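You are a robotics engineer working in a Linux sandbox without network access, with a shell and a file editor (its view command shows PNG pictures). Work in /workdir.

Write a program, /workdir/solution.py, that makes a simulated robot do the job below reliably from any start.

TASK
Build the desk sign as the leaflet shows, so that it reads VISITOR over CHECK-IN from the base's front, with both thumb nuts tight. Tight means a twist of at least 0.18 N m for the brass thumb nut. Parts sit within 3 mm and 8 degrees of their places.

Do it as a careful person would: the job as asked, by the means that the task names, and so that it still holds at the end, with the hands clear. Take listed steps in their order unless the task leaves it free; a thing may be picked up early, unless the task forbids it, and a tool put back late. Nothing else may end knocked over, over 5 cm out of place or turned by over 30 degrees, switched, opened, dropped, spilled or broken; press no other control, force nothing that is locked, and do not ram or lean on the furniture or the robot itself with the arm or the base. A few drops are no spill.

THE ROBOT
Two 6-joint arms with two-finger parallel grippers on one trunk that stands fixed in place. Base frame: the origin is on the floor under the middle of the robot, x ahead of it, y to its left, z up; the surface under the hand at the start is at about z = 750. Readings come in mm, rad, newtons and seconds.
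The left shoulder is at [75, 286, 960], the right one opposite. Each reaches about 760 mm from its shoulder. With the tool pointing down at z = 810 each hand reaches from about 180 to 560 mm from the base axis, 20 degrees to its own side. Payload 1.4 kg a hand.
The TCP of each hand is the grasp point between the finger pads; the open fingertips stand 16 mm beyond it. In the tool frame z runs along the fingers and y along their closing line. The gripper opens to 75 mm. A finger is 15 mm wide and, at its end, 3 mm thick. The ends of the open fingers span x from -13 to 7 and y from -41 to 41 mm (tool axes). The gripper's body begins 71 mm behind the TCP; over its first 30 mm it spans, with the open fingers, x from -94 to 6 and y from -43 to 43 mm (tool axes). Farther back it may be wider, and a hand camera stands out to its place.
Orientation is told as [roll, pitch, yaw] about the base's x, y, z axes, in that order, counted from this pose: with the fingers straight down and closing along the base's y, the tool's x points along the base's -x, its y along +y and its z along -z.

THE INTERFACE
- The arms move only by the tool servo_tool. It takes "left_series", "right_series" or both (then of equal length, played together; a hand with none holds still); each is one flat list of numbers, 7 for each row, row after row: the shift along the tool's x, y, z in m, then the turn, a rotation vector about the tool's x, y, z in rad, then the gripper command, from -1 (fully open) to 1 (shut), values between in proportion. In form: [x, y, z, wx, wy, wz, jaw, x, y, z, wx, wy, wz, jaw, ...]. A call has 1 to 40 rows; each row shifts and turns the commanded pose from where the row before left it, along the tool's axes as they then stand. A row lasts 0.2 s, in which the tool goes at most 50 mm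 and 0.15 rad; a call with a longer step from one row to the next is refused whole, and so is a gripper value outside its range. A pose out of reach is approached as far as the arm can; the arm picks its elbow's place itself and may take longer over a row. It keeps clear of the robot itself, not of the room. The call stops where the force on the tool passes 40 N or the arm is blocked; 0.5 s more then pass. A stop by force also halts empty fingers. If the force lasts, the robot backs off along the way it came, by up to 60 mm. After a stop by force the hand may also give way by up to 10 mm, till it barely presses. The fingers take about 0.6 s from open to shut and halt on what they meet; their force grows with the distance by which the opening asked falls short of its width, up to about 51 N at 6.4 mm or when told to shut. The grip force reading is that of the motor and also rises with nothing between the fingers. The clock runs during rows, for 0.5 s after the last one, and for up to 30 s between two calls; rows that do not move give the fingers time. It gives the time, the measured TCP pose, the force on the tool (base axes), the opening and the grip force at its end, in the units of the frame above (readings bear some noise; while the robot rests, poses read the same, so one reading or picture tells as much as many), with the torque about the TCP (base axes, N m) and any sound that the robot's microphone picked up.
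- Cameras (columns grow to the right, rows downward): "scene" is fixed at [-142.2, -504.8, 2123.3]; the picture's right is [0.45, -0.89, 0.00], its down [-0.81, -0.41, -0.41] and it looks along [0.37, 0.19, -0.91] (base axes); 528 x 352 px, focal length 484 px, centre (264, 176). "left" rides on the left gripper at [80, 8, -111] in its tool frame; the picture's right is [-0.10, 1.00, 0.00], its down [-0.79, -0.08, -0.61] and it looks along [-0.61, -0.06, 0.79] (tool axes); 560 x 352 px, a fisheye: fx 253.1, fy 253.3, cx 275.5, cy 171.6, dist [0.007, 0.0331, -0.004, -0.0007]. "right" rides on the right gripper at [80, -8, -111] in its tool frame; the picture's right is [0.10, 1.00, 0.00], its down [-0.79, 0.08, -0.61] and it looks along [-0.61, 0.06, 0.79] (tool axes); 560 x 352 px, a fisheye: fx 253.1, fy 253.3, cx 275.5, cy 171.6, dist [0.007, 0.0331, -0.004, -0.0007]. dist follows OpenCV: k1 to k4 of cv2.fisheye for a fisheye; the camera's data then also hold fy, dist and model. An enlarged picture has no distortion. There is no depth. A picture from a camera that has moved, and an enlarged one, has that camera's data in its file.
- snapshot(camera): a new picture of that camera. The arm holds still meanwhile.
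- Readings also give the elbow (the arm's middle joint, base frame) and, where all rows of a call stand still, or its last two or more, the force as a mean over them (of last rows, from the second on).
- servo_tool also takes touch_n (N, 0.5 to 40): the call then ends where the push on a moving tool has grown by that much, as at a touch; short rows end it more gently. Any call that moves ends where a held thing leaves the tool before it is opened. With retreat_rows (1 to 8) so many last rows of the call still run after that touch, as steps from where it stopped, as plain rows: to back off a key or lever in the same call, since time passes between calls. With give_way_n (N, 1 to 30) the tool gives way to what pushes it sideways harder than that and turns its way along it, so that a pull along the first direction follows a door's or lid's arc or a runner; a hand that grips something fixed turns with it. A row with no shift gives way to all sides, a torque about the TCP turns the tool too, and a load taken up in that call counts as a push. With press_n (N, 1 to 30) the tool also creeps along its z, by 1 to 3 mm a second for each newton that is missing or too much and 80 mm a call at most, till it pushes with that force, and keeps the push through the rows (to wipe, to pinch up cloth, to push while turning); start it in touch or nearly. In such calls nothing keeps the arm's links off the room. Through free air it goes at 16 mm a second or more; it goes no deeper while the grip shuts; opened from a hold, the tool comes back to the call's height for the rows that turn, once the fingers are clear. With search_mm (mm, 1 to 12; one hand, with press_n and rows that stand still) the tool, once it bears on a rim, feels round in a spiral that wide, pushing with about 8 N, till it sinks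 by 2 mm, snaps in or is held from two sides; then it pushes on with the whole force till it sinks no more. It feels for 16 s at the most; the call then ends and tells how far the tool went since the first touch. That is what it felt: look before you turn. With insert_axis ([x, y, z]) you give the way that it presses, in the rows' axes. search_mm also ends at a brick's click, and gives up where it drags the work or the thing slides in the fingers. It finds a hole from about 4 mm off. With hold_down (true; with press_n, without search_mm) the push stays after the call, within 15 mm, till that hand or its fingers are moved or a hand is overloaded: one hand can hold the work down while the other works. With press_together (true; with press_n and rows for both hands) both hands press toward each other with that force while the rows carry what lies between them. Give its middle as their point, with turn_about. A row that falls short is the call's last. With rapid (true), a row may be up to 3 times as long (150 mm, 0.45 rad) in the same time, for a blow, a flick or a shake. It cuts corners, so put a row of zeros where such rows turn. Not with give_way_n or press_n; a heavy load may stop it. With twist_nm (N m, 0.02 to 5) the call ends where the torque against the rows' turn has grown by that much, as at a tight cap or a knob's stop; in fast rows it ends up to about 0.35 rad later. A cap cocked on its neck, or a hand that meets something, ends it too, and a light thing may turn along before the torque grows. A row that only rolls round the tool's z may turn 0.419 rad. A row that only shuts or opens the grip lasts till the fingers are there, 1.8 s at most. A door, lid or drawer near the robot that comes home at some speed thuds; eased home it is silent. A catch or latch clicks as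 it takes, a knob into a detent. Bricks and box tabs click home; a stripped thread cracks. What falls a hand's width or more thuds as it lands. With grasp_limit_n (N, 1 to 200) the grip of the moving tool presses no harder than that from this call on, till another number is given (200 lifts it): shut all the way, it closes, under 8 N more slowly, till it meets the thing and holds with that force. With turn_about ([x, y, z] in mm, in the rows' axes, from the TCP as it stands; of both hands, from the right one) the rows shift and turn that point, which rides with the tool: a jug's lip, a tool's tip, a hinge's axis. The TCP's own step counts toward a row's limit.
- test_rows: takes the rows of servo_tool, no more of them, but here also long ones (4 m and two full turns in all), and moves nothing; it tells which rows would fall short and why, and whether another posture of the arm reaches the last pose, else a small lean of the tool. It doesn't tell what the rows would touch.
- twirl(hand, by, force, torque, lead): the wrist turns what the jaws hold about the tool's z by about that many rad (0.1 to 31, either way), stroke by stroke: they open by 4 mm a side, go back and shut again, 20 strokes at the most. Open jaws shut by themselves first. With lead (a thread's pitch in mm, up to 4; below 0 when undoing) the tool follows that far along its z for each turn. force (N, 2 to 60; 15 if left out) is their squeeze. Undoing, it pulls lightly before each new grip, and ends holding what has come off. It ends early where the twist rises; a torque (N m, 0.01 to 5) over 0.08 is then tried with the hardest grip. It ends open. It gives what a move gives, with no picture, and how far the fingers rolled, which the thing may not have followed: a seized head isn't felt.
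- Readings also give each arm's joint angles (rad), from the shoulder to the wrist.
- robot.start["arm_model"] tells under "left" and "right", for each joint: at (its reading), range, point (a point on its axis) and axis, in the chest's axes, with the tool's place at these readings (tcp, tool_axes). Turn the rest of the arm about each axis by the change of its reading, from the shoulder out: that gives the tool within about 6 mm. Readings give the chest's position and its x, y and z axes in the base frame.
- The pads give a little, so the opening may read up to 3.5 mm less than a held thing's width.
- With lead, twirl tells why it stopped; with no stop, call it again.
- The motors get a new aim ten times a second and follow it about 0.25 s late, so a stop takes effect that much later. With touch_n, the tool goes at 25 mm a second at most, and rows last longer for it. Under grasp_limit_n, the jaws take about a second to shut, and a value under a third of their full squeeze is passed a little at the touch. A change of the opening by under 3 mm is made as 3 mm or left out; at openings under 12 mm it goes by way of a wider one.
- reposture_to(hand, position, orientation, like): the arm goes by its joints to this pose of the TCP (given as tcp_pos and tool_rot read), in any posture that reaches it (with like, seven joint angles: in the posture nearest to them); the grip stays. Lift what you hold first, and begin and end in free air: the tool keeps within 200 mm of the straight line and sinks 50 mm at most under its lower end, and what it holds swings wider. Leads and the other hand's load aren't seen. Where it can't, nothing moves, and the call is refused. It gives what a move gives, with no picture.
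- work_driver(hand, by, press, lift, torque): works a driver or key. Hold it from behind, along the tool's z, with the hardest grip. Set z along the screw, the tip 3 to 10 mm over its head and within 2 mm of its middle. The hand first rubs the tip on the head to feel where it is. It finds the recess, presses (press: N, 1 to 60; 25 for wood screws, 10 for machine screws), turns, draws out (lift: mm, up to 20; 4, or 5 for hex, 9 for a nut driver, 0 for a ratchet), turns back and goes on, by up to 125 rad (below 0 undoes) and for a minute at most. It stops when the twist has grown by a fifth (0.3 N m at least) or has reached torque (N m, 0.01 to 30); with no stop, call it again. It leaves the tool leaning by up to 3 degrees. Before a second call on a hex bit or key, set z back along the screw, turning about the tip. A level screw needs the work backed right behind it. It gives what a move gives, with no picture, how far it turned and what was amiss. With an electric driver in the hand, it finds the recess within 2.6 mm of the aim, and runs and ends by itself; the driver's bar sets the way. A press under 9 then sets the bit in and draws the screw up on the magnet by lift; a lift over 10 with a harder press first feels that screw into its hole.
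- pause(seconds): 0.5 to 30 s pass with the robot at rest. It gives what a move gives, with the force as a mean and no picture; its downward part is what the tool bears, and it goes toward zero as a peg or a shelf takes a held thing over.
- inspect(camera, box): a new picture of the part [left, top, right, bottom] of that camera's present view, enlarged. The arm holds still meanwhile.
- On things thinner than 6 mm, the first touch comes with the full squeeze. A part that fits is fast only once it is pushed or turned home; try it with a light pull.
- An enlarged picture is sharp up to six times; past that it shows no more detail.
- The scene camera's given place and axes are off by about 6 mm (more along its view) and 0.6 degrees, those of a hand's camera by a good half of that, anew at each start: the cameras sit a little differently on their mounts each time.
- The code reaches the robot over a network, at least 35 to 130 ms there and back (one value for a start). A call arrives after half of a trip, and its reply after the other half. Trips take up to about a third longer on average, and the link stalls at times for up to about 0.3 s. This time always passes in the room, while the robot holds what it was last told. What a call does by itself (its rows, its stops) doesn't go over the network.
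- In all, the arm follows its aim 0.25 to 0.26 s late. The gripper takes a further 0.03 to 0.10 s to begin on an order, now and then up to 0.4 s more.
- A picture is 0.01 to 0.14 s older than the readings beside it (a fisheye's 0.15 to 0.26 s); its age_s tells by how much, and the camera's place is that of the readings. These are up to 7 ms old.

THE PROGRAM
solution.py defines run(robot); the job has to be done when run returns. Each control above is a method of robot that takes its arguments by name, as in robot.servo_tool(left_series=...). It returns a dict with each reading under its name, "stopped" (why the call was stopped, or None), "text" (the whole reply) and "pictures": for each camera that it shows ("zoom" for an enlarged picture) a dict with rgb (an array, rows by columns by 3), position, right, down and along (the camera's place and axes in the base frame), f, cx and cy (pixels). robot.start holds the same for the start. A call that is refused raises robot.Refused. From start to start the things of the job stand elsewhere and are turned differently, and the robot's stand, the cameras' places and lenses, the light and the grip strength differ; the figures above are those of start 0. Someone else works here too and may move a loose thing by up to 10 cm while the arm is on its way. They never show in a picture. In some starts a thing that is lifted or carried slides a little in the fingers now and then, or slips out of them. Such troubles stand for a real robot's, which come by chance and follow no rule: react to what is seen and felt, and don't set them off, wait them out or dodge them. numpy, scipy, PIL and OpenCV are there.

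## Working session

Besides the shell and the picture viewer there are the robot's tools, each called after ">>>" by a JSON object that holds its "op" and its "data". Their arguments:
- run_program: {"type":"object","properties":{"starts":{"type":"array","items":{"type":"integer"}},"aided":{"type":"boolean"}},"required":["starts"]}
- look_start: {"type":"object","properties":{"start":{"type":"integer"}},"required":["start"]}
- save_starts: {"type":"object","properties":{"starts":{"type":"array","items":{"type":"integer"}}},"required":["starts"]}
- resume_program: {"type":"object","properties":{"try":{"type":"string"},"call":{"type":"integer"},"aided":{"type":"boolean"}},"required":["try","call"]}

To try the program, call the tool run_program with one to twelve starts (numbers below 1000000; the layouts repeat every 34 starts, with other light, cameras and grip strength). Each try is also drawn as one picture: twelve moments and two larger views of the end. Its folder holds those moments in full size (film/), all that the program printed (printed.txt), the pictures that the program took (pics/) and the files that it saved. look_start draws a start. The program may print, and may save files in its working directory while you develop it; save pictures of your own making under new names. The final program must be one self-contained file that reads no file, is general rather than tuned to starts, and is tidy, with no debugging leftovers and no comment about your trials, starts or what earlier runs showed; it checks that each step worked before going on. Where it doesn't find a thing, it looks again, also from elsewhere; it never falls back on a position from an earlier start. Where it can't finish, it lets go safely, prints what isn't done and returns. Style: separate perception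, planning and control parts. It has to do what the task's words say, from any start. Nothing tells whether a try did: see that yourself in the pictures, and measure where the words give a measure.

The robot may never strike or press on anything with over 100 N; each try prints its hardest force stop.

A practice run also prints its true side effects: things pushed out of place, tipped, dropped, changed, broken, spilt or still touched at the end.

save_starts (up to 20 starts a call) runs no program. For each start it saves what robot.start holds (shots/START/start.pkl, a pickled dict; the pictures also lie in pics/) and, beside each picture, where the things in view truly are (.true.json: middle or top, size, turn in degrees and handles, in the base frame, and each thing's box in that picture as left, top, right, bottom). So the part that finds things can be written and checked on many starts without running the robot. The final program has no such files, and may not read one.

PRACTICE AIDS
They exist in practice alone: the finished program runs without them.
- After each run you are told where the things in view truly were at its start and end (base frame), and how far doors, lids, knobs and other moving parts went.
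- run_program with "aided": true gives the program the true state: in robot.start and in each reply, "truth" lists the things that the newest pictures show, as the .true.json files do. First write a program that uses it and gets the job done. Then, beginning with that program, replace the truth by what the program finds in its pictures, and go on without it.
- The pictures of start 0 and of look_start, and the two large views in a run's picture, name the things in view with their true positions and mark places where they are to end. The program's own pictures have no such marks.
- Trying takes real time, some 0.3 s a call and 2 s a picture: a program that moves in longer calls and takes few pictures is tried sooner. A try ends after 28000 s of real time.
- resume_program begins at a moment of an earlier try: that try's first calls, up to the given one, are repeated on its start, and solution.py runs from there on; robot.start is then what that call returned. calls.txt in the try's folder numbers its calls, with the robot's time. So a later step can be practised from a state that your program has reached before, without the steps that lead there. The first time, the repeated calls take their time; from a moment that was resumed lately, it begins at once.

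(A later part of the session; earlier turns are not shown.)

```bash
cd /workdir && cat src/45_adjust.py src/50_find.py
```

```text
# ======================================================================================
# Perception: fitting arms and things to what is seen
# ======================================================================================

WOBBLE = np.r_[[0.08 * DEG] * 3, [0.35] * 3]
FREE = np.r_[[30 * DEG] * 3, [30.0] * 3]
LEVEL = np.r_[1e-5, 1e-5, 30 * DEG, 30.0, 30.0, 10.0]
ON_LEVEL = np.r_[LEVEL[:5], 1e-3]
UPRIGHT = np.r_[0.3 * DEG, 0.3 * DEG, 30 * DEG, 30.0, 30.0, 3.0]
SPOT_HEIGHT, SPOT_SPREAD = DESK + 28, 6.0


def spread_along(pose, spread):
    """A spread that is given in a pose's own axes."""
    return np.kron(np.eye(2), pose[:3, :3]) * spread


def misfit(sighting):
    """Errors of a sighting, and how they change with the camera's and the thing's twist."""
    picture, thing = sighting.picture, sighting.thing
    world = transform(thing.pose, sighting.points)
    local = (world - picture.eye) @ picture.pose[:3, :3]
    normals = sighting.normals / np.linalg.norm(local, axis=1, keepdims=True)
    turned = normals @ picture.pose[:3, :3].T
    return ((normals * local).sum(1), -np.c_[np.cross(local, normals), normals],
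            np.c_[np.cross(world - thing.place, turned), turned])


def agreement(sightings):
    """About the share of the expected edge points that were found where they belong."""
    good = sum(np.exp(-(misfit(s)[0] / 3)**2).sum() for s in sightings if len(s.points))
    return good / max(sum(s.expected for s in sightings), 1)


def adjust(sightings, loose, arms=(), wobble=WOBBLE, rounds=4, tolerance=1.5):
    """Robust least squares over arm errors, single pictures' poses and things' poses.

    `loose` maps each thing that may move to its expected pose and the spread about it: six
    numbers for the base's axes, or a matrix whose columns are the twists of one spread.
    """
    loose = {thing: (pose, np.diag(spread) if spread.ndim == 1 else spread)
             for thing, (pose, spread) in loose.items()}
    sightings = [s for s in sightings if len(s.points)]
    pictures = [] if wobble is None else list(dict.fromkeys(s.picture for s in sightings))
    columns, size = {}, 0
    for key, count in [*((a, len(Arm.SPREAD)) for a in arms), *((k, 6) for k in [*pictures, *loose])]:
        columns[key] = np.arange(size, size + count)
        size += count
    for _ in range(rounds):
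        matrix, gradient = np.eye(size), np.zeros(size)
        for arm in arms:
            gradient[columns[arm]] = (arm.errors - Arm.TYPICAL) / Arm.SPREAD
        for picture in pictures:
            gradient[columns[picture]] = picture.wobble / wobble
        for thing, (expected, spread) in loose.items():
            gradient[columns[thing]] = np.linalg.solve(spread, difference(expected, thing.pose))
        for sighting in sightings:
            picture, thing = sighting.picture, sighting.thing
            errors, by_camera, by_thing = misfit(sighting)
            blocks = []
            if isinstance(thing, Fingertips):
                blocks.append((columns[picture.arm][Arm.MOUNT], by_camera * Arm.SPREAD[Arm.MOUNT]))
            else:
                if picture in columns:
                    blocks.append((columns[picture], by_camera * wobble))
                if picture.arm in columns:
                    if picture.response is None:
                        picture.response = picture.arm.camera_response(picture.joints, picture.preload)
                    blocks.append((columns[picture.arm], by_camera @ picture.response))
                if thing in loose:
                    blocks.append((columns[thing], by_thing @ loose[thing][1]))
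            if not blocks:
                continue
            index = np.concatenate([b[0] for b in blocks])
            slopes = np.concatenate([b[1] for b in blocks], axis=1)
            weighted = slopes.T / (1 + (errors / tolerance)**2)
            matrix[np.ix_(index, index)] += weighted @ slopes
            gradient[index] += weighted @ errors
        step = -np.linalg.solve(matrix, gradient)
        for arm in arms:
            arm.errors = arm.errors + step[columns[arm]] * Arm.SPREAD
        for picture in pictures:
            picture.wobble = picture.wobble + step[columns[picture]] * wobble
            picture.update()
        for thing, (_, spread) in loose.items():
            thing.pose = nudged(thing.pose, spread @ step[columns[thing]])


def refine(thing, pictures, others, reaches, spread=FREE, far=480.0):
    """Fit a thing's pose to its edges in pictures whose poses stay; gives the agreement."""
    pictures = [p for p in pictures if np.linalg.norm(p.eye - thing.place) < far]
    expected, sightings = thing.pose, []
    for reach in reaches:
        sightings = [p.sight(thing, reach, others) for p in pictures]
        adjust(sightings, {thing: (expected, spread)}, wobble=None, rounds=3, tolerance=max(1.5, reach))
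    return agreement(sightings)


def sight_fingers(arm, pictures):
    """Fit the camera's mount to the fingers, which stay dark while all else changes."""
    picture = copy.copy(pictures[0])
    picture.rgb = np.sort([p.rgb for p in pictures], axis=0)[-2]
    for reach in (9, 5, 2.5, 1.5):
        sighting = picture.sight(Fingertips(picture), reach)
        adjust([sighting], {}, [arm], tolerance=max(1.5, 2 * reach))
    for other in pictures:
        other.update()
    return sighting


def tile_spots(picture):
    """Middles of the blue patches that have a tile's size, as pixels."""
    count, labels, stats, middles = cv2.connectedComponentsWithStats(picture.mask("blue"))
    cut = np.bincount(labels[picture.mask("open") == 0], minlength=count) > 0
    distance = np.linalg.norm(picture.on_level(middles, SPOT_HEIGHT) - picture.eye, axis=1)
    area = stats[:, cv2.CC_STAT_AREA] * (distance / picture.focal[0])**2
    return middles[~cut & (distance < 520) & (area > 250) & (area < 2200)]


def align_roughly(arm, pictures):
    """Fit an arm's errors so that the tiles fall on the same spots in all its pictures."""
    spots = [tile_spots(p) for p in pictures]
    owner = np.concatenate([np.full(len(s), i) for i, s in enumerate(spots)])
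    responses = [p.pose[:3, :3] @ arm.camera_response(p.joints, p.preload).reshape(2, 3, -1)
                 for p in pictures]
    free = np.ones(len(Arm.SPREAD), bool)
    free[Arm.MOUNT] = False
    rise = np.zeros(len(owner))
    for width in (22, 18, 15, 12, 10, 8, 6, 5, 4, 4, 3, 3):
        places, slopes, leans = [], [], []
        for picture, pixels, (turn, move) in zip(pictures, spots, responses):
            rays = picture.on_level(pixels, SPOT_HEIGHT) - picture.eye
            motion = move + np.cross(turn.T, rays[:, None]).transpose(0, 2, 1)
            motion -= (rays / rays[:, 2:])[:, :, None] * motion[:, 2:]
            places.append((picture.eye + rays)[:, :2])
            slopes.append(motion[:, :2] * free)
            leans.append(SPOT_SPREAD * rays[:, :2] / rays[:, 2:])
        places, slopes, leans = map(np.concatenate, (places, slopes, leans))
        lifted = places + leans * rise[:, None]
        first, second = cKDTree(lifted).query_pairs(3 * width, output_type="ndarray").T
        weights = np.exp(-((lifted[first] - lifted[second])**2).sum(1) / (2 * width**2))
        weights *= owner[first] != owner[second]
        links = coo_matrix((weights > 0.3, (first, second)), (len(owner),) * 2).toarray()
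        count, group = connected_components(links, directed=False)
        slopes = np.concatenate([slopes, leans[:, :, None] * np.eye(count)[group][:, None]], axis=2)
        slopes = slopes[first] - slopes[second]
        weighted = (slopes * weights[:, None, None] / (3 * width**2)).reshape(-1, slopes.shape[2]).T
        matrix = np.eye(len(weighted)) + weighted @ slopes.reshape(-1, len(weighted))
        gradient = np.r_[free * (arm.errors - Arm.TYPICAL) / Arm.SPREAD, np.zeros(count)]
        step = -np.linalg.solve(matrix, gradient + weighted @ (places[first] - places[second]).ravel())
        arm.errors = arm.errors + step[:len(free)] * Arm.SPREAD
        rise = step[len(free):][group]
        for picture in pictures:
            picture.update()

# ======================================================================================
# Perception: finding the things
# ======================================================================================

WORK_LOW, WORK_HIGH = np.array([100.0, -860.0]), np.array([800.0, 600.0])


def level_grid(height, step, low=WORK_LOW, high=WORK_HIGH):
    x, y = np.meshgrid(np.arange(low[0], high[0], step), np.arange(low[1], high[1], step),
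                       indexing="ij")
    return np.stack([x, y, np.full_like(x, height)], -1)


def poll(pictures, name, points, far=480.0, things=()):
    """In how many pictures each point is seen, and in what share of them it has that colour."""
    views, hits = np.zeros(points.shape[:-1]), np.zeros(points.shape[:-1])
    for picture in pictures:
        near = ((points - picture.eye)**2).sum(-1) < far**2
        if near.any():
            seen, hit = picture.shows(name, points[near])
            clear = ~picture.hidden(points[near], things)
            views[near] += seen & clear
            hits[near] += hit & clear
    return views, hits / np.maximum(views, 1)


def shades(pictures, points, far):
    """The log brightness of the points in each picture, masked where they aren't seen."""
    layers = []
    for picture in pictures:
        seen = picture.shows("open", points)[0] & (((points - picture.eye)**2).sum(-1) < far**2)
        grey = np.log(sample(picture.rgb.mean(2), picture.project(points)) + 6)
        layers.append(np.ma.array(grey, mask=~seen))
    return np.ma.stack(layers)


def match_pattern(evidence, grid, pattern, yaws, apart, count):
    """The best poses on the desk of a pattern in a map, with their scores."""
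    step = grid[1, 0, 0] - grid[0, 0, 0]
    offsets = level_grid(0, step, (-190, -190), (190.5, 190.5))
    best, turn = np.full(evidence.shape, -np.inf), np.zeros(evidence.shape)
    for yaw in yaws:
        kernel = sum(weight * region / region.sum() for weight, region
                     in pattern(*np.moveaxis(offsets @ rot_z(yaw), 2, 0)[:2]))
        score = cv2.filter2D(evidence.astype(np.float32), -1, kernel.astype(np.float32),
                             borderType=cv2.BORDER_CONSTANT)
        turn[score > best] = yaw
        best = np.maximum(best, score)
    matches = []
    for _ in range(count):
        cell = np.unravel_index(best.argmax(), best.shape)
        pose = frame(rot_z(turn[cell]), (*grid[cell][:2], DESK))
        matches.append((best[cell], pose))
        best[np.all(np.abs(transform(inverse(pose), grid)[..., :2]) < apart, axis=-1)] = -np.inf
    return matches


def wood_strips(pictures, half_width, height, yaws):
    """Poses on the desk of the long wooden strips, the most distinct first."""
    def pattern(x, y):
        across, along = np.abs(x) - half_width, np.abs(y) - HALF_LENGTH
        return ((1.0, (across < 0) & (along < 0)), (-0.8, (np.abs(across - 11) < 9) & (along < 0)),
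                (-0.2, (across < 0) & (np.abs(along - 11) < 9)))

    grid = level_grid(DESK + height, 2.0)
    near_views, near_share = poll(pictures, "wood", grid)
    views, share = poll(pictures, "wood", grid, 750.0)
    evidence = (2 * np.where(near_views > 0, near_share, share) - 1) * (views > 0)
    return [pose for score, pose in match_pattern(evidence, grid, pattern, yaws, (24, 300), 6)
            if score > 0.6]


def find_base(pictures):
    """The strip that bears the posts."""
    def post_score(pose):
        scores = []
        for post in Base.posts:
            around = level_grid(0, 3.0, (-9, -9), (10, 10)) + (*post, 0)
            points = transform(pose, around[:, :, None] + np.arange(30, 110, 10)[:, None] * UP)
            scores.append(poll(pictures, "brass", points)[1].mean(-1).max())
        return max(scores) + min(scores)

    strips = wood_strips(pictures, 20, BASE_TOP - 6, np.arange(-45, 46, 1.5) * DEG)
    scores = [post_score(pose) for pose in strips]
    return Base(strips[np.argmax(scores)]) if scores and max(scores) > 0.5 else None


def find_rails(pictures, base):
    """The rails that lie about: for each kind the one that fits best."""
    found = {}
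    for pose in wood_strips(pictures, 14, 20, np.arange(-90, 90, 1.5) * DEG):
        if np.abs(transform(inverse(base.pose), pose[:3, 3])[0]) < 25:
            continue
        rails = [Rail(raised(pose, 14), slotted) for slotted in (False, True)]
        fits = [refine(rail, pictures, [base], (8, 5, 3, 2), LEVEL, 650) for rail in rails]
        slotted = int(fits[1] > 0.6 and fits[1] > fits[0] - 0.15)
        if fits[slotted] > max(0.5, found.get(slotted, (0,))[0]):
            found[slotted] = fits[slotted], rails[slotted]
    return [rail for _, rail in found.values()]


def find_trays(pictures):
    def pattern(x, y):
        inside = np.maximum(np.abs(x) - 100, np.abs(y) - 85)
        slot = np.min([np.maximum(np.abs(x - a) - 6.5, np.abs(y - b) - 15.5) for a, b in Tray.slots], 0)
        return ((-1.0, slot < 0), (1.0, (slot > 1) & (slot < 8)),
                (1.0, np.abs(inside + 4) < 3), (-1.0, np.abs(inside - 4) < 3))

    grid = level_grid(DESK + TRAY_TOP, 2.0)
    layers = shades(pictures, grid, 430.0)
    detail = np.ma.stack([layer - cv2.blur(layer.data, (15, 15)) for layer in layers])
    evidence = np.clip(detail.mean(0).filled(0), -0.12, 0.12)
    matches = match_pattern(evidence, grid, pattern, np.arange(-30, 31, 1.5) * DEG, (170, 150), 2)
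    return [Tray(pose) for score, pose in matches if score > 0.1]


def find_leaflet(pictures, base):
    """The leaning plane behind the base that shows the leaflet's dark plan of the sign."""
    def board(x, y, yaw):
        return base.pose @ frame(rot_z(yaw), (x, y, 0))

    step, low = 4.0, np.array([130.0, -330.0, 0.0])
    volume = np.stack([level_grid(z, step, low[:2], (450, 260)) for z in np.arange(0, 84, step)], 2)
    layers = shades(pictures, transform(base.pose, volume), 620.0)
    shade = (layers - np.ma.median(layers.reshape(len(layers), -1), axis=1)[:, None, None, None])
    shade = shade.mean(0).filled(0)
    y, z = (a.ravel() for a in np.meshgrid(np.arange(-215, -4, 5.0), np.arange(18, 90, 3.0)))
    border = (np.abs(np.c_[y, z] - Leaflet.plan_middle[1:]) - Leaflet.plan_half[1:]).max(1)
    dark, light = np.abs(border + 4) < 3, np.abs(border - 5) < 4
    probes = transform(Leaflet.face, np.c_[0 * y, y, z][dark | light])
    weights = (light / light.sum() - dark / dark.sum())[dark | light]
    places = level_grid(0, 3.0, (150, -90), (350, 110)).reshape(-1, 3)
    results = []
    for yaw in np.arange(-20, 21, 2) * DEG:
        cells = (places[:, None] + probes @ rot_z(yaw).T - low) / step
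        scores = ndimage.map_coordinates(shade, np.moveaxis(cells, 2, 0), order=1) @ weights
        results.append((scores.max(), *places[scores.argmax(), :2], yaw))
    score, *where = max(results)
    if score < 0.25:
        return None
    leaflet = Leaflet(board(*where))
    refine(leaflet, pictures, [base], (8, 5, 3, 2), ON_LEVEL, 650)
    return leaflet


def settled(pose, within=5 * DEG):
    """The pose set level if it is nearly so, and whether it was."""
    axis = np.abs(pose[2, :3]).argmax()
    upright = pose[:3, axis] * np.sign(pose[2, axis])
    if upright[2] < np.cos(within):
        return pose, False
    turn = unit(np.cross(upright, UP)) * np.arccos(min(upright[2], 1))
    return nudged(pose, np.r_[turn, 0, 0, 0]), True


def coloured_spots(pictures, colour, known, heights):
    """Spots that have the colour in nearly all the pictures that show them."""
    spots = []
    for height in heights:
        grid = level_grid(DESK + height, 3.0)
        views, share = poll(pictures, colour, grid, 520.0)
        marked = (views >= 2) & (share > 0.65)
        for thing in known:
            marked[marked] = thing.distance(grid[marked]) > 5
        labels = ndimage.label(marked)[0]
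        weight = ndimage.uniform_filter(marked * 1.0, 5) * marked
        while weight.max() > 0.35:
            cell = np.unravel_index(weight.argmax(), weight.shape)
            around = (np.linalg.norm(grid - grid[cell], axis=-1) < 30) & (labels == labels[cell])
            spot = grid[around].mean(0)
            weight[around] = 0
            if all(np.linalg.norm((spot - other)[:2]) > 22 for other in spots):
                spots.append(spot)
    return spots


class Hull:
    """The volume around a spot that has a colour in all pictures."""

    STEP = 2.5

    def __init__(self, pictures, colour, spot):
        self.low = np.r_[spot[:2] - 50, DESK - 10]
        heights = np.arange(self.low[2], spot[2] + 55, self.STEP)
        volume = np.stack([level_grid(z, self.STEP, self.low, self.low + 101) for z in heights], 2)
        self.share = np.clip((poll(pictures, colour, volume, 520.0)[1] - 0.4) / 0.5, 0, 1)

    def fill(self, inside, shell, axes, origins):
        """For many poses, how well a shape's inner points are in and its outer points are out."""
        points = np.einsum("nij,pj->inp", axes, np.r_[inside, shell]) + origins.T[:, :, None]
        values = ndimage.map_coordinates(self.share, (points - self.low[:, None, None]) / self.STEP,
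                                         order=1)
        sunk = np.maximum(DESK + 1 - points[2, :, :len(inside)].min(1), 0)
        return values[:, :len(inside)].mean(1) - 0.7 * values[:, len(inside):].mean(1) - 0.05 * sunk

    def best_pose(self, inside, shell, axes, origins, spread):
        """Improve the best of these poses by random steps; gives its score and the pose."""
        random = np.random.default_rng(0)
        for scale in (1, 0.8, 0.6, 0.4, 0.25):
            parents = np.repeat(np.argsort(-self.fill(inside, shell, axes, origins))[:5], 30)
            steps = random.normal(0, scale, (len(parents), 6)) * spread
            steps[::30] = 0
            axes = Rotation.from_rotvec(steps[:, :3]).as_matrix() @ axes[parents]
            origins = origins[parents] + steps[:, 3:]
        scores = self.fill(inside, shell, axes, origins)
        return scores.max(), frame(axes[scores.argmax()], origins[scores.argmax()])


def tile_guesses(hull, spot, plain):
    """Likely poses of a tile: standing, on its side, flat, and leaning."""
    lattice = np.array(list(itertools.product((-1, 0, 1), (-1, -0.4, 0.4, 1), (-1, -0.5, 0, 0.5, 1))))
    inside = lattice * (TILE / 2 - 2)
    shell = np.concatenate([np.where(np.arange(3) == k, lattice * (TILE / 2 + 3.5), inside)[
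        np.abs(lattice[:, k]) == 1] for k in range(3)])
    random, count, level, leaning = np.random.default_rng(0), 700, [], []
    for rest, size in zip((np.eye(3), rot_x(np.pi / 2), rot_y(np.pi / 2)), TILE[::-1]):
        axes = Rotation.from_euler("z", random.uniform(0, np.pi, count)).as_matrix() @ rest
        floors = random.choice([0, 0, TRAY_FLOOR, TRAY_TOP, BASE_TOP], count)
        origins = np.c_[spot[:2] + random.uniform(-13, 13, (count, 2)), DESK + floors + size / 2]
        level.append((*hull.best_pose(inside, shell, axes, origins, np.r_[0, 0, 0.15, 2.5, 2.5, 0]), LEVEL))
        if plain:
            break
        leaning.append((*hull.best_pose(inside, shell, axes, origins, np.r_[[0.2] * 3, [3.0] * 3]), FREE))
    return level[:1] + sorted(level[1:], key=lambda g: -g[0]) + sorted(leaning, key=lambda g: -g[0])


def nut_guesses(hull, spot, plain):
    """Likely poses of a nut: upright, and with its axis in other directions."""
    inside = np.r_[circle(10.5, 6, 10), circle(10.5, -1, 10), circle(5, 3, 5), circle(7, -6, 8)]
    shell = np.r_[circle(16, 6, 12), circle(16, -1, 12), circle(7, 11, 6), circle(13, -7, 8),
                  circle(6, -11, 5)]
    random, count, guesses = np.random.default_rng(0), 200, []
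    turns = [rot_z(yaw * DEG) @ rot_y(tilt * DEG)
             for tilt in (45, 90, 135) for yaw in range(0, 360, 45)] + [rot_y(np.pi)]
    for turn in [np.eye(3), *turns * (not plain)]:
        origins = np.c_[spot[:2] + random.uniform(-9, 9, (count, 2)), DESK + random.uniform(8, 32, count)]
        pose = hull.best_pose(inside, shell, np.tile(turn, (count, 1, 1)), origins, np.r_[0, 0, 0, 2, 2, 2])
        guesses.append((*pose, FREE if guesses else LEVEL))
    return guesses[:1] + sorted(guesses[1:], key=lambda g: -g[0])[:12]


def fit_at(kind, pictures, spot, others, plain=False):
    """The tile or nut at a spot, with how well it agrees; the plainest pose that fits wins."""
    guess = tile_guesses if kind is Tile else nut_guesses
    guesses = guess(Hull(pictures, kind.colour, spot), spot, plain)
    top, best = max(guess[0] for guess in guesses), (0.0, None)
    for score, pose, spread in guesses:
        if score < max(0.25, top - 0.25):
            continue
        thing = kind(pose)
        fit = refine(thing, pictures, others, (4, 2.5, 2), spread, 520.0)
        if fit > best[0] + (0.06 if spread is FREE and best[1] and settled(best[1].pose)[1] else 0):
            best = fit, thing
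        if best[0] > 0.78:
            break
    return best


def find_loose(kind, pictures, others, plain=False, least=0.3):
    """The tiles, or the nuts, that the pictures show besides those among the other things."""
    found = []
    known = [t for t in others if isinstance(t, (kind, Leaflet)) or (kind is Nut and isinstance(t, Base))]
    for spot in coloured_spots(pictures, kind.colour, known, (19, 8, 32)):
        if any(thing.distance(spot) < 3 for thing in found):
            continue
        fit, thing = fit_at(kind, pictures, spot, [*others, *found], plain)
        if fit > least and all(t.distance(thing.place) > 3 for t in [*found, *known]):
            found.append(thing)
    return found


def resting(thing):
    """What is expected of a thing's pose: level if it nearly is so, on the desk if near it."""
    pose, level = settled(thing.pose, 4 * DEG)
    if not level:
        return thing.pose, FREE
    lift = pose[2, 3] - DESK - (np.abs(pose[2, :3]) @ TILE / 2 if isinstance(thing, Tile) else 0)
    if isinstance(thing, Base) or (isinstance(thing, Tile) and abs(lift) < 2):
        return raised(pose, -lift), ON_LEVEL
    return pose, LEVEL


def sight_all(pictures, things, reach, others=()):
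    return [p.sight(thing, reach, [*things, *others]) for p in pictures for thing in things
            if np.linalg.norm(p.eye - thing.place) < 480 + min(thing.radius, 170)]


def calibrate_arm(arm, pictures):
    """Fit one arm's errors to its own pictures; gives its fingers' sighting and its base."""
    def standing(tile):
        return raised(settled(tile.pose)[0], SPOT_HEIGHT - 2 - tile.place[2]), UPRIGHT

    fingers = sight_fingers(arm, pictures)
    align_roughly(arm, pictures)
    tiles = find_loose(Tile, pictures, [], plain=True, least=0.4)
    for reach in (5, 4, 3):
        sightings = sight_all(pictures, tiles, reach)
        adjust([fingers, *sightings], {t: standing(t) for t in tiles}, [arm], tolerance=reach)
        tiles = [t for t in tiles if agreement([s for s in sightings if s.thing is t]) > 0.4]
    base = find_base(pictures)
    if base is not None:
        refine(base, pictures, tiles, (10, 6, 4), np.r_[[2 * DEG] * 3, [10.0] * 3], 700)
        level = frame(rot_z(heading(base.pose[:3, 0])), (*base.place[:2], DESK))
        for reach in (4, 3):
            loose = {base: (level, ON_LEVEL), **{t: standing(t) for t in tiles}}
            sightings = sight_all(pictures, [base, *tiles], reach)
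            adjust([fingers, *sightings], loose, [arm], tolerance=reach)
        if agreement([s for s in sightings if s.thing is base]) < 0.3:
            base = None
    return fingers, base


def move_arm(arm, pictures, motion):
    """Carry an arm's model, with its pictures, by a rigid motion of the room."""
    foot = shift(*arm.foot)
    moved = inverse(foot) @ motion @ foot @ twist_frame(arm.errors[Arm.FOOT])
    arm.errors[Arm.FOOT] = np.r_[rotation_vector(moved), moved[:3, 3]]
    for picture in pictures:
        picture.update()
```

```bash
cd /workdir && cat src/55_letters.py src/60_scene.py src/70_plan.py
```

```text
# ======================================================================================
# Perception: the letters
# ======================================================================================

FACE_STEP, GLYPH_HALF, GLYPH_PLAY = 0.5, np.array([12.0, 16.5]), 2.5
HALF_TURNS = frame(rot_x(np.pi)), frame(rot_z(np.pi))


def face_points(half):
    """A grid on a tile's letter face: rows downward, columns to the reader's right."""
    right, down = np.meshgrid(*(np.arange(-h, h + 0.1, FACE_STEP) for h in half))
    return np.stack([np.full_like(right, -TILE[0] / 2 - 0.7), -right, -down], -1)


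@functools.lru_cache(maxsize=None)
def glyph(letter):
    spots = -face_points(GLYPH_HALF)[..., 1:] * [1, -1]
    lines = [np.linspace(a, b, 40) for stroke in STROKES[letter] for a, b in zip(stroke, stroke[1:])]
    distance = cKDTree(np.concatenate(lines)).query(spots)[0]
    return (1 / (1 + np.exp((distance - 2.2) / 0.4))).astype(np.float32)


def face_view(picture, pose, others):
    """A tile's letter face as it would look from straight ahead, and the pixels per mm in the
    worse direction; None if it can't be seen."""
    points = transform(pose, face_points(GLYPH_HALF + GLYPH_PLAY))
    probes, way = points[10:-9:8, 10:-9:8], picture.eye - pose[:3, 3]
    facing = -unit(way) @ pose[:3, 0]
    if facing < 0.2 or not np.all(picture.shows("open", probes)[0] & ~picture.hidden(probes, others)):
        return None, 0.0
    red = sample(picture.rgb[..., 0], picture.project(points))
    return red, facing * picture.focal[0] / np.linalg.norm(way)


def marking(view):
    """How much the brightest marks on a face stand out."""
    low, high = np.percentile(view[12:-12, 12:-12] + 6, (30, 96))
    return np.log(high / low)


def guess_face(tile, pictures, others):
    """Turn a tile's frame so that the face that more likely bears the letter is toward -x."""
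    def evidence(pose):
        views = [face_view(picture, pose, others) for picture in pictures]
        view, detail = max(views, key=lambda view: view[1])
        return detail * (min(marking(view), 0.7) - 0.35) if detail else 0.0

    tile.pose = max((tile.pose, tile.pose @ HALF_TURNS[1]), key=evidence)


def read_face(tile, picture, others):
    """The letter on a tile's -x face and whether it is upside down there; "" for a blank
    face, None if it can't be told."""
    seen = Tile(tile.pose)
    refine(seen, [picture], others, (4, 2), np.r_[[1 * DEG] * 3, 2.0, 2.0, 1.0])
    view, detail = face_view(picture, seen.pose, others)
    if detail < 0.8:
        return None, False
    if marking(view) < 0.25:
        return "", False
    scores = sorted((cv2.matchTemplate(np.rot90(view, 2 * turned).copy(), glyph(letter),
                                       cv2.TM_CCOEFF_NORMED).max(), letter, turned)
                    for letter in STROKES for turned in range(1 + (letter not in SAME_UPSIDE_DOWN)))
    (second, _, _), (best, letter, turned) = scores[-2:]
    return (letter if best > 0.7 and best > second + 0.04 else None), bool(turned)


# ======================================================================================
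# Perception: the scene
# ======================================================================================

PART_COUNTS = {Tile: len(LOWER_ROW + UPPER_ROW), Nut: 2, Rail: 2}
ON_SPOT = np.r_[1e-5, 1e-5, 1 * DEG, 3.0, 3.0, 1.0]


class Scene:
    """What is on the desk: the base, other things that stay, loose parts and built-in parts."""

    def __init__(self, surveys):
        """Fit the arms and all things to the pictures of both arms, the leading arm's first."""
        fingers, bases = zip(*(calibrate_arm(arm, pictures) for arm, pictures in surveys.items()))
        if None in bases:
            raise Trouble("the base is not seen")
        self.base, self.loose, self.built = bases[0], [], []
        for (arm, pictures), base in zip(surveys.items(), bases):
            move_arm(arm, pictures, self.base.pose @ inverse(base.pose))
        pictures = sum(surveys.values(), [])
        self.trays = find_trays(pictures)
        self.fixtures = [*self.trays, *filter(None, [find_leaflet(pictures, self.base)])]
        self.loose += find_rails(pictures, self.base)
        self.loose += find_loose(Tile, pictures, self.things())
        fitted = [self.base, *self.loose]
        for reach in (3, 2):
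            sightings = sight_all(pictures, fitted, reach, self.fixtures)
            adjust([*fingers, *sightings], {thing: resting(thing) for thing in fitted}, list(surveys))
        self.loose += find_loose(Nut, pictures, self.things())
        for tile in self.all_loose(Tile):
            guess_face(tile, pictures, self.things(tile))
        stand = Stand(np.eye(4))
        refine(stand, pictures, [], (20, 10, 5, 3), ON_LEVEL, 1500)
        self.extent = ConvexHull(np.concatenate(
            [thing.corners for thing in [self.base, *self.trays, *self.loose]])[:, :2]).equations
        self.fixtures += [stand, *map(self._cradle_under, self.all_loose(Rail))]

    def _cradle_under(self, rail):
        yaw = np.arctan(np.tan(heading(rail.pose[:3, 0])))
        return Cradle(frame(rot_z(yaw), (*rail.place[:2], DESK)) @ shift(-31 if rail.slotted else 31, 0, 0))

    def things(self, *without):
        return [t for t in [self.base, *self.fixtures, *self.loose, *self.built] if t not in without]

    def all_loose(self, kind):
        return [thing for thing in self.loose if isinstance(thing, kind)]

    def lacks(self, kind):
        return sum(isinstance(thing, kind) for thing in self.things()) < PART_COUNTS[kind]

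    def in_the_way(self):
        """The loose things that lie where the sign is being built."""
        room = Solid.box((-36, -HALF_LENGTH - 2, BASE_TOP - 2), (36, HALF_LENGTH + 2, POST_TIP))
        return [t for t in self.loose if room.distance(transform(inverse(self.base.pose), t.corners)).min() < 0]

    def neighbours(self, thing):
        """The loose tiles and nuts near a thing, the nearest first."""
        near = [t for t in self.loose if t is not thing and not isinstance(t, Rail) and thing.distance(t.place) < 110]
        return sorted(near, key=lambda other: thing.distance(other.place))

    def forget(self, thing):
        self.loose = [t for t in self.loose if t is not thing]
        self.built = [t for t in self.built if t is not thing]

    def build_in(self, thing, pose):
        self.forget(thing)
        self.built.append(thing)
        thing.pose = pose

    def gone(self, pictures, views):
        """The loose things whose colour is missing where they should be."""
        def is_gone(thing):
            core = transform(thing.pose, thing.core)
            count, share = poll(pictures, thing.colour, core, 400.0, self.things(thing))
            return count.mean() >= 0.8 * views and share[count > 0].mean() < 0.55

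        return [thing for thing in self.loose if is_gone(thing)]

    def update(self, pictures):
        """Forget what is gone, and find what is lacking."""
        for thing in self.gone(pictures, 2):
            self.forget(thing)
        if self.lacks(Rail):
            known = [thing.slotted for thing in self.things() if isinstance(thing, Rail)]
            self.loose += [rail for rail in find_rails(pictures, self.base) if rail.slotted not in known]
        for tile in find_loose(Tile, pictures, self.things()):
            guess_face(tile, pictures, self.things())
            self.loose.append(tile)
        if self.lacks(Nut):
            self.loose += find_loose(Nut, pictures, self.things())

    def confirm(self, thing, picture):
        """Correct a loose thing's place by a close picture; it must be about where it was."""
        before = thing.pose
        spread = np.r_[LEVEL[:5], 0.5] * (1, 1, 0.2, 0.3, 0.3, 1)
        fit = refine(thing, [picture], self.things(), (7, 4, 2), spread)
        turn, move = np.linalg.norm(difference(before, thing.pose).reshape(2, 3), axis=1)
        if fit < 0.5 or turn > 12 * DEG or move > 10:
            raise Trouble(f"{thing.name} is not where it was", thing)

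    def as_seen(self, thing, picture, *without):
        """A copy of a fixed thing, placed as it lies for the camera that took this picture."""
        seen = copy.copy(thing)
        if refine(seen, [picture], self.things(thing, *without), (4, 2, 1), ON_SPOT) < 0.3:
            raise Trouble("the sign is not seen where it should be")
        return seen

    def rise(self, thing, point, host, picture):
        """How far a point of a built-in part is seen over its place; inf if the part isn't there."""
        seen = copy.copy(thing)
        seen.pose = expected = self.as_seen(host, picture).pose @ inverse(host.pose) @ thing.pose
        lever = max(np.linalg.norm(point), 60.0)
        spread = np.r_[2.0 / lever, 1 * DEG, 0.5 / lever, 0.5, 0.5, 3.0]
        fit = refine(seen, [picture], self.things(thing), (6, 3, 1.5), spread)
        return (transform(seen.pose, point) - transform(expected, point))[2] if fit > 0.4 else np.inf


def find_in_hand(thing, grip, picture):
    """Where a held thing is in the tool's frame; it may have slid along the pads."""
    def fit_from(slide, reaches, scale):
        thing.pose = picture.tool @ twist_frame(slide) @ grip
        spread = np.r_[0.5 * DEG, scale * DEG, 0.5 * DEG, scale, 0.5, scale]
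        fit = refine(thing, [picture], [], reaches, spread_along(picture.tool, spread))
        return fit, thing.pose

    best = fit_from(np.zeros(6), (3, 2, 1), 1.0)
    if best[0] < 0.7:
        slides = [np.array([0, turn * DEG, 0, x, 0, z])
                  for turn in (0, -15, 15) for x, z in ((0, 0), (-6, 0), (6, 0), (0, -6), (0, 6), (0, 12))]
        other = max((fit_from(slide, (6, 3, 2, 1), 3.0) for slide in slides), key=lambda found: found[0])
        best = other if other[0] > best[0] + 0.1 else best
    fit, thing.pose = best
    if fit < 0.35:
        raise Trouble(f"{thing.name} is not seen in the hand")
    return inverse(picture.tool) @ thing.pose


# ======================================================================================
# Planning: free space and routes
# ======================================================================================

APPROACHES, LIFTS = (70.0, 50.0, 35.0), (35.0, 20.0)
TIGHT, ROOMY = 2.0, 16.0
LEVERS = np.array([400.0, 400.0, 350.0, 240.0, 170.0, 60.0])
CARRY_POSTURE = np.array([0.0, 0.1, 1.6, np.pi - 1.7, 0.0, 0.0])


def surface_points(solid, step):
    """Points on the faces of a solid that is a box, or two rectangles joined by planes."""
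    corners = solid.corners.reshape(2, 2, 2, 3)
    shares = [np.linspace(0, 1, int(np.abs(np.diff(corners, axis=k)).max() / step) + 2) for k in range(3)]
    weights = [np.c_[1 - share, share] for share in shares]
    points = np.einsum("ia,jb,kc,abcx->ijkx", *weights, corners)
    outer = np.ones(points.shape[:3], bool)
    outer[1:-1, 1:-1, 1:-1] = False
    return points[outer]


@functools.lru_cache(maxsize=None)
def gripper_points(gap):
    """Points on the fingers, the body, the wrist and the camera, in the tool's frame."""
    *fingers, body, wrist = gripper_solids(gap)
    camera = [Solid.box((-12, -14, -130), (66, 14, -113)), Solid.box((64, -24, -141), (101, 24, -103))]
    rings = [circle(32, z, 12, (-44, 0)) for z in range(-200, -101, 25)]
    return np.concatenate([*(surface_points(finger, 7.0) for finger in fingers),
                           *(surface_points(piece, 9.0) for piece in [body, *camera]), *rings])


def load_points(thing, grip):
    """Points on a held thing, in the tool's frame."""
    points = [s.corners if len(s.corners) > 8 else surface_points(s, 8.0) for s in thing.solids]
    return transform(grip, np.concatenate(points))


class Obstacles:
    """The desk and the convex pieces of some things, for quick questions of distance."""

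    def __init__(self, things):
        pieces = [(thing.pose, solid) for thing in things for solid in thing.bulk]
        corners = [transform(pose, solid.corners) for pose, solid in pieces]
        self.low, self.high = np.array([(c.min(0), c.max(0)) for c in corners]).transpose(1, 0, 2)
        self.planes = [solid.planes @ inverse(pose) for pose, solid in pieces]

    def clearance(self, points, limit=40.0):
        """The least distance from the points to anything, up to a limit."""
        low, high = points.min(0), points.max(0)
        room = min(limit, low[2] - DESK)
        gaps = np.maximum(self.low - high, low - self.high).max(1)
        for k in np.flatnonzero(gaps < max(room, 0)):
            reach = max(room, 0)
            near = points[points[:, 2] < self.high[k, 2] + reach]
            near = near[np.all((near > self.low[k] - reach) & (near < self.high[k] + reach), 1)]
            if len(near):
                room = min(room, (near @ self.planes[k][:, :3].T + self.planes[k][:, 3]).max(1).min())
        return room

    def allow_links(self, arm, joints):
        skeleton = arm.skeleton(joints)
        return self.clearance(np.r_[np.linspace(skeleton[1], skeleton[2], 6), skeleton[3:]], 51.0) > 50

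    def allow(self, arm, joints, points, needed):
        """Whether a posture keeps the tool's points that far from all, and the links clear."""
        return (self.clearance(transform(arm.true_tool(joints), points), needed + 1) > needed
                and self.allow_links(arm, joints))

    def allow_leg(self, arm, start, end, points, needed):
        """The same for the straight way between two postures."""
        count = int(np.abs((end - start) * [500, 500, 450, 300, 250, 200]).max() / 12) + 2
        way = np.linspace(start, end, count)[np.argsort(np.arange(count) * 0.618 % 1)]
        return all(self.allow(arm, joints, points, needed) for joints in way)


def backed(tool, distance):
    return tool @ shift(0, 0, -distance)


def roomy_along(arm, joints, path, points, obstacles):
    """The postures of a path that are in roomy space, as far as it is no tighter than its start;
    each with its number."""
    needed = min(obstacles.clearance(transform(arm.true_tool(joints), points)) - 1.5, ROOMY)
    for number, posture in enumerate(path):
        if posture is None or joint_room(posture) < 0.01 or not obstacles.allow_leg(
                arm, joints, posture, points, needed):
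            return
        if obstacles.allow(arm, posture, points, ROOMY):
            yield number, posture
        joints = posture


def ways_up(arm, joints, points, obstacles):
    """Ways upward from a posture into roomy space, as (cost, postures)."""
    tool, heights = arm.true_tool(joints), (20, 45, 75, 110, 150, 190)
    inward = -unit(np.r_[(tool[:3, 3] - arm.foot)[:2], 0])
    ways = [(0.0, [joints])] if obstacles.allow(arm, joints, points, ROOMY) else []
    for lean in (0.0, 0.7, -0.4):
        path = (arm.joints_for(shift(*(height * (UP + lean * inward))) @ tool) for height in heights)
        ways += [(heights[k] * (1 + abs(lean)), [joints, posture])
                 for k, posture in roomy_along(arm, joints, path, points, obstacles)]
    for cost, way in list(ways):
        high = CARRY_POSTURE.copy()
        high[[0, 5]] = way[-1][[0, 5]]
        ways.append((cost + 400, [*way, high]))
    return ways


def ways_out(arm, joints, points, obstacles):
    """Ways that first leave a posture in any direction and then go upward."""
    ways = ways_up(arm, joints, points, obstacles)
    directions = unit(np.random.default_rng(0).normal((0, -0.7, 0, 0, 0, 0), 1, (150, 6))) / LEVERS
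    paths = (joints + np.outer((15, 35, 60, 90), direction) for direction in directions)
    exits = (found[-1][1] for found in (list(roomy_along(arm, joints, path, points, obstacles))
                                        for path in paths) if found)
    for posture in itertools.islice(exits, 4):
        ways += [(cost + 100, [joints, *way]) for cost, way in ways_up(arm, posture, points, obstacles)]
    return ways


def plan_route(arm, start, goal, points, obstacles):
    """The lowest clear route between two postures, as a list of postures; None if none."""
    @functools.lru_cache(maxsize=None)
    def clear(first, second):
        return obstacles.allow_leg(arm, np.array(first), np.array(second), points, ROOMY)

    for escapes in (ways_up, ways_out):
        pairs = itertools.product(*(escapes(arm, end, points, obstacles) for end in (start, goal)))
        for (_, up), (_, down) in sorted(pairs, key=lambda pair: pair[0][0] + pair[1][0]):
            legs = [*(way[-2:] for way in (up, down) if way[-1][1] == CARRY_POSTURE[1]), (up[-1], down[-1])]
            if all(clear(*map(tuple, leg)) for leg in legs):
                return [*up[1:], *down[::-1]]
    return None


# ======================================================================================
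# Planning: where to look from
# ======================================================================================

SURVEY = {
    "left": [(440, 220, 975, 95, 0, -10), (270, 160, 985, 75, 0, 0), (380, 40, 975, 40, 0, -12),
             (290, 30, 985, -15, 0, -10), (260, 130, 960, -80, 0, 0), (450, 130, 960, -90, -15, 10),
             (460, 330, 975, -95, 10, 0), (260, 400, 975, -85, 0, 0), (240, 330, 985, -20, 0, 0)],
    "right": [(290, -230, 985, 0, 0, 0), (250, -60, 975, 30, -8, 0), (400, -120, 975, -60, 0, 15),
              (430, -330, 965, -105, 0, 0), (260, -380, 985, -100, 10, 0), (400, -500, 965, -115, 0, 10),
              (220, -560, 975, -50, -5, 0), (260, -660, 975, 35, 0, 0), (470, -540, 975, 65, 5, -12),
              (250, -440, 960, 75, -10, 0), (430, -300, 950, 95, 0, 0), (330, -140, 945, 100, -20, 0),
              (250, -230, 985, 115, 10, -15)]}
PARKED = {"left": (200, 520, 985, 55), "right": (200, -520, 985, -55)}

Target = namedtuple("Target", "thing points normal facing used apart")


def read_posture(arm, place):
    """The joints for a place given as x, y, z and yaw, pitch, roll in degrees."""
    return arm.backward(tool_down(place[:3], *np.array(place[3:]) * DEG))


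def survey_postures(arm, attempt):
    """High postures from which one arm sees its half of the desk; others at each attempt."""
    change = np.array([0.1 * np.sin(2.2 * attempt), 0, 0.03 * (attempt % 3), 0, 0, 0])
    postures = [read_posture(arm, place) + change for place in SURVEY[arm.side]]
    return [joints * [1, 1, 1, 1, 1, 1 - 0.25 * (attempt % 2)] for joints in postures]


def face_target(tile, used):
    """A tile's letter face, to be seen from ahead, and not again from the places used."""
    return Target(tile, transform(tile.pose, face_points(GLYPH_HALF)[::22, ::24].reshape(-1, 3)),
                  -tile.pose[:3, 0], (0.4, 1.0), used, 15 * DEG)


def spot_target(thing, place, size, used):
    """What is at a place, to be seen aslant from above, and from another side than before."""
    return Target(thing, place + np.r_[circle(size, 4, 4), [(0, 0, 4)]], UP, (0.55, 0.93), used, 40 * DEG)


class Lookouts:
    """Postures all over the desk from which one arm's camera can look."""

    def __init__(self, arm, lens, base):
        self.arm, self.lens = arm, lens
        reaches = [arm.backward(tool_down((60 + out, arm.foot[1], height), 0, pitch * DEG))
                   for out in (170, 250, 330, 400, 460, 520) for height in (860, 940)
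                   for pitch in (-25, 0, 20)]
        postures = np.array([joints + np.array([azimuth, 0, 0, 0, 0, spin]) * DEG for joints in reaches
                             for azimuth in range(-72, 73, 12) for spin in range(-108, 109, 36)])
        postures = postures[joint_room(postures) > 0.05]
        tools = np.array([arm.true_tool(joints) for joints in postures])
        x, y = tools[:, :2, 3].T
        keep = (x > 170) & (x < base.place[0] + 190) & (np.abs(y - base.place[1]) < 520)
        keep &= y * np.sign(arm.foot[1]) > -220
        self.postures, self.cameras = postures[keep], tools[keep] @ arm.true_mount()

    def worths(self, target):
        """How well each lookout shows a target, if nothing is in between."""
        eyes, middle = self.cameras[:, :3, 3], target.points.mean(0)
        local = np.einsum("npi,nij->npj", target.points - eyes[:, None], self.cameras[:, :3, :3])
        good = self.lens.shows_at("open", self.lens.pixels(local))[0].all(1)
        good &= (unit(local)[..., 2] > 0.68).all(1)
        ways, distance = unit(eyes - middle), np.linalg.norm(eyes - middle, axis=1)
        facing = ways @ target.normal
        good &= (facing > target.facing[0]) & (facing < target.facing[1]) & (distance < 520)
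        for eye in target.used:
            good &= ways @ unit(eye - middle) < np.cos(target.apart)
        return good * (1 + np.minimum(facing, 0.7) * 250 / np.maximum(distance, 200))

    def choose(self, targets, scene, joints):
        """The best lookout for these targets: its score, its posture and the targets it shows."""
        worths = np.array([self.worths(target) for target in targets]).T
        effort = (np.abs(self.postures - joints) * [0.4, 0.3, 0.3, 0.2, 0.2, 0.15]).max(1)
        hopes = np.where(worths.any(1), worths.sum(1) - effort, -np.inf)
        obstacles, best = Obstacles(scene.things()), (-np.inf, None, [])
        for k in np.argsort(-hopes)[:300]:
            if hopes[k] <= best[0]:
                break
            if obstacles.allow(self.arm, self.postures[k], gripper_points(MAX_GAP), 30.0):
                view = self.lens.seen_from(self.postures[k])
                shown = [i for i in np.flatnonzero(worths[k])
                         if not view.hidden(targets[i].points, scene.things(targets[i].thing), 1.5).any()]
                score = worths[k, shown].sum() - effort[k]
                if shown and score > best[0]:
                    best = score, self.postures[k], [targets[i] for i in shown]
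        return best
```

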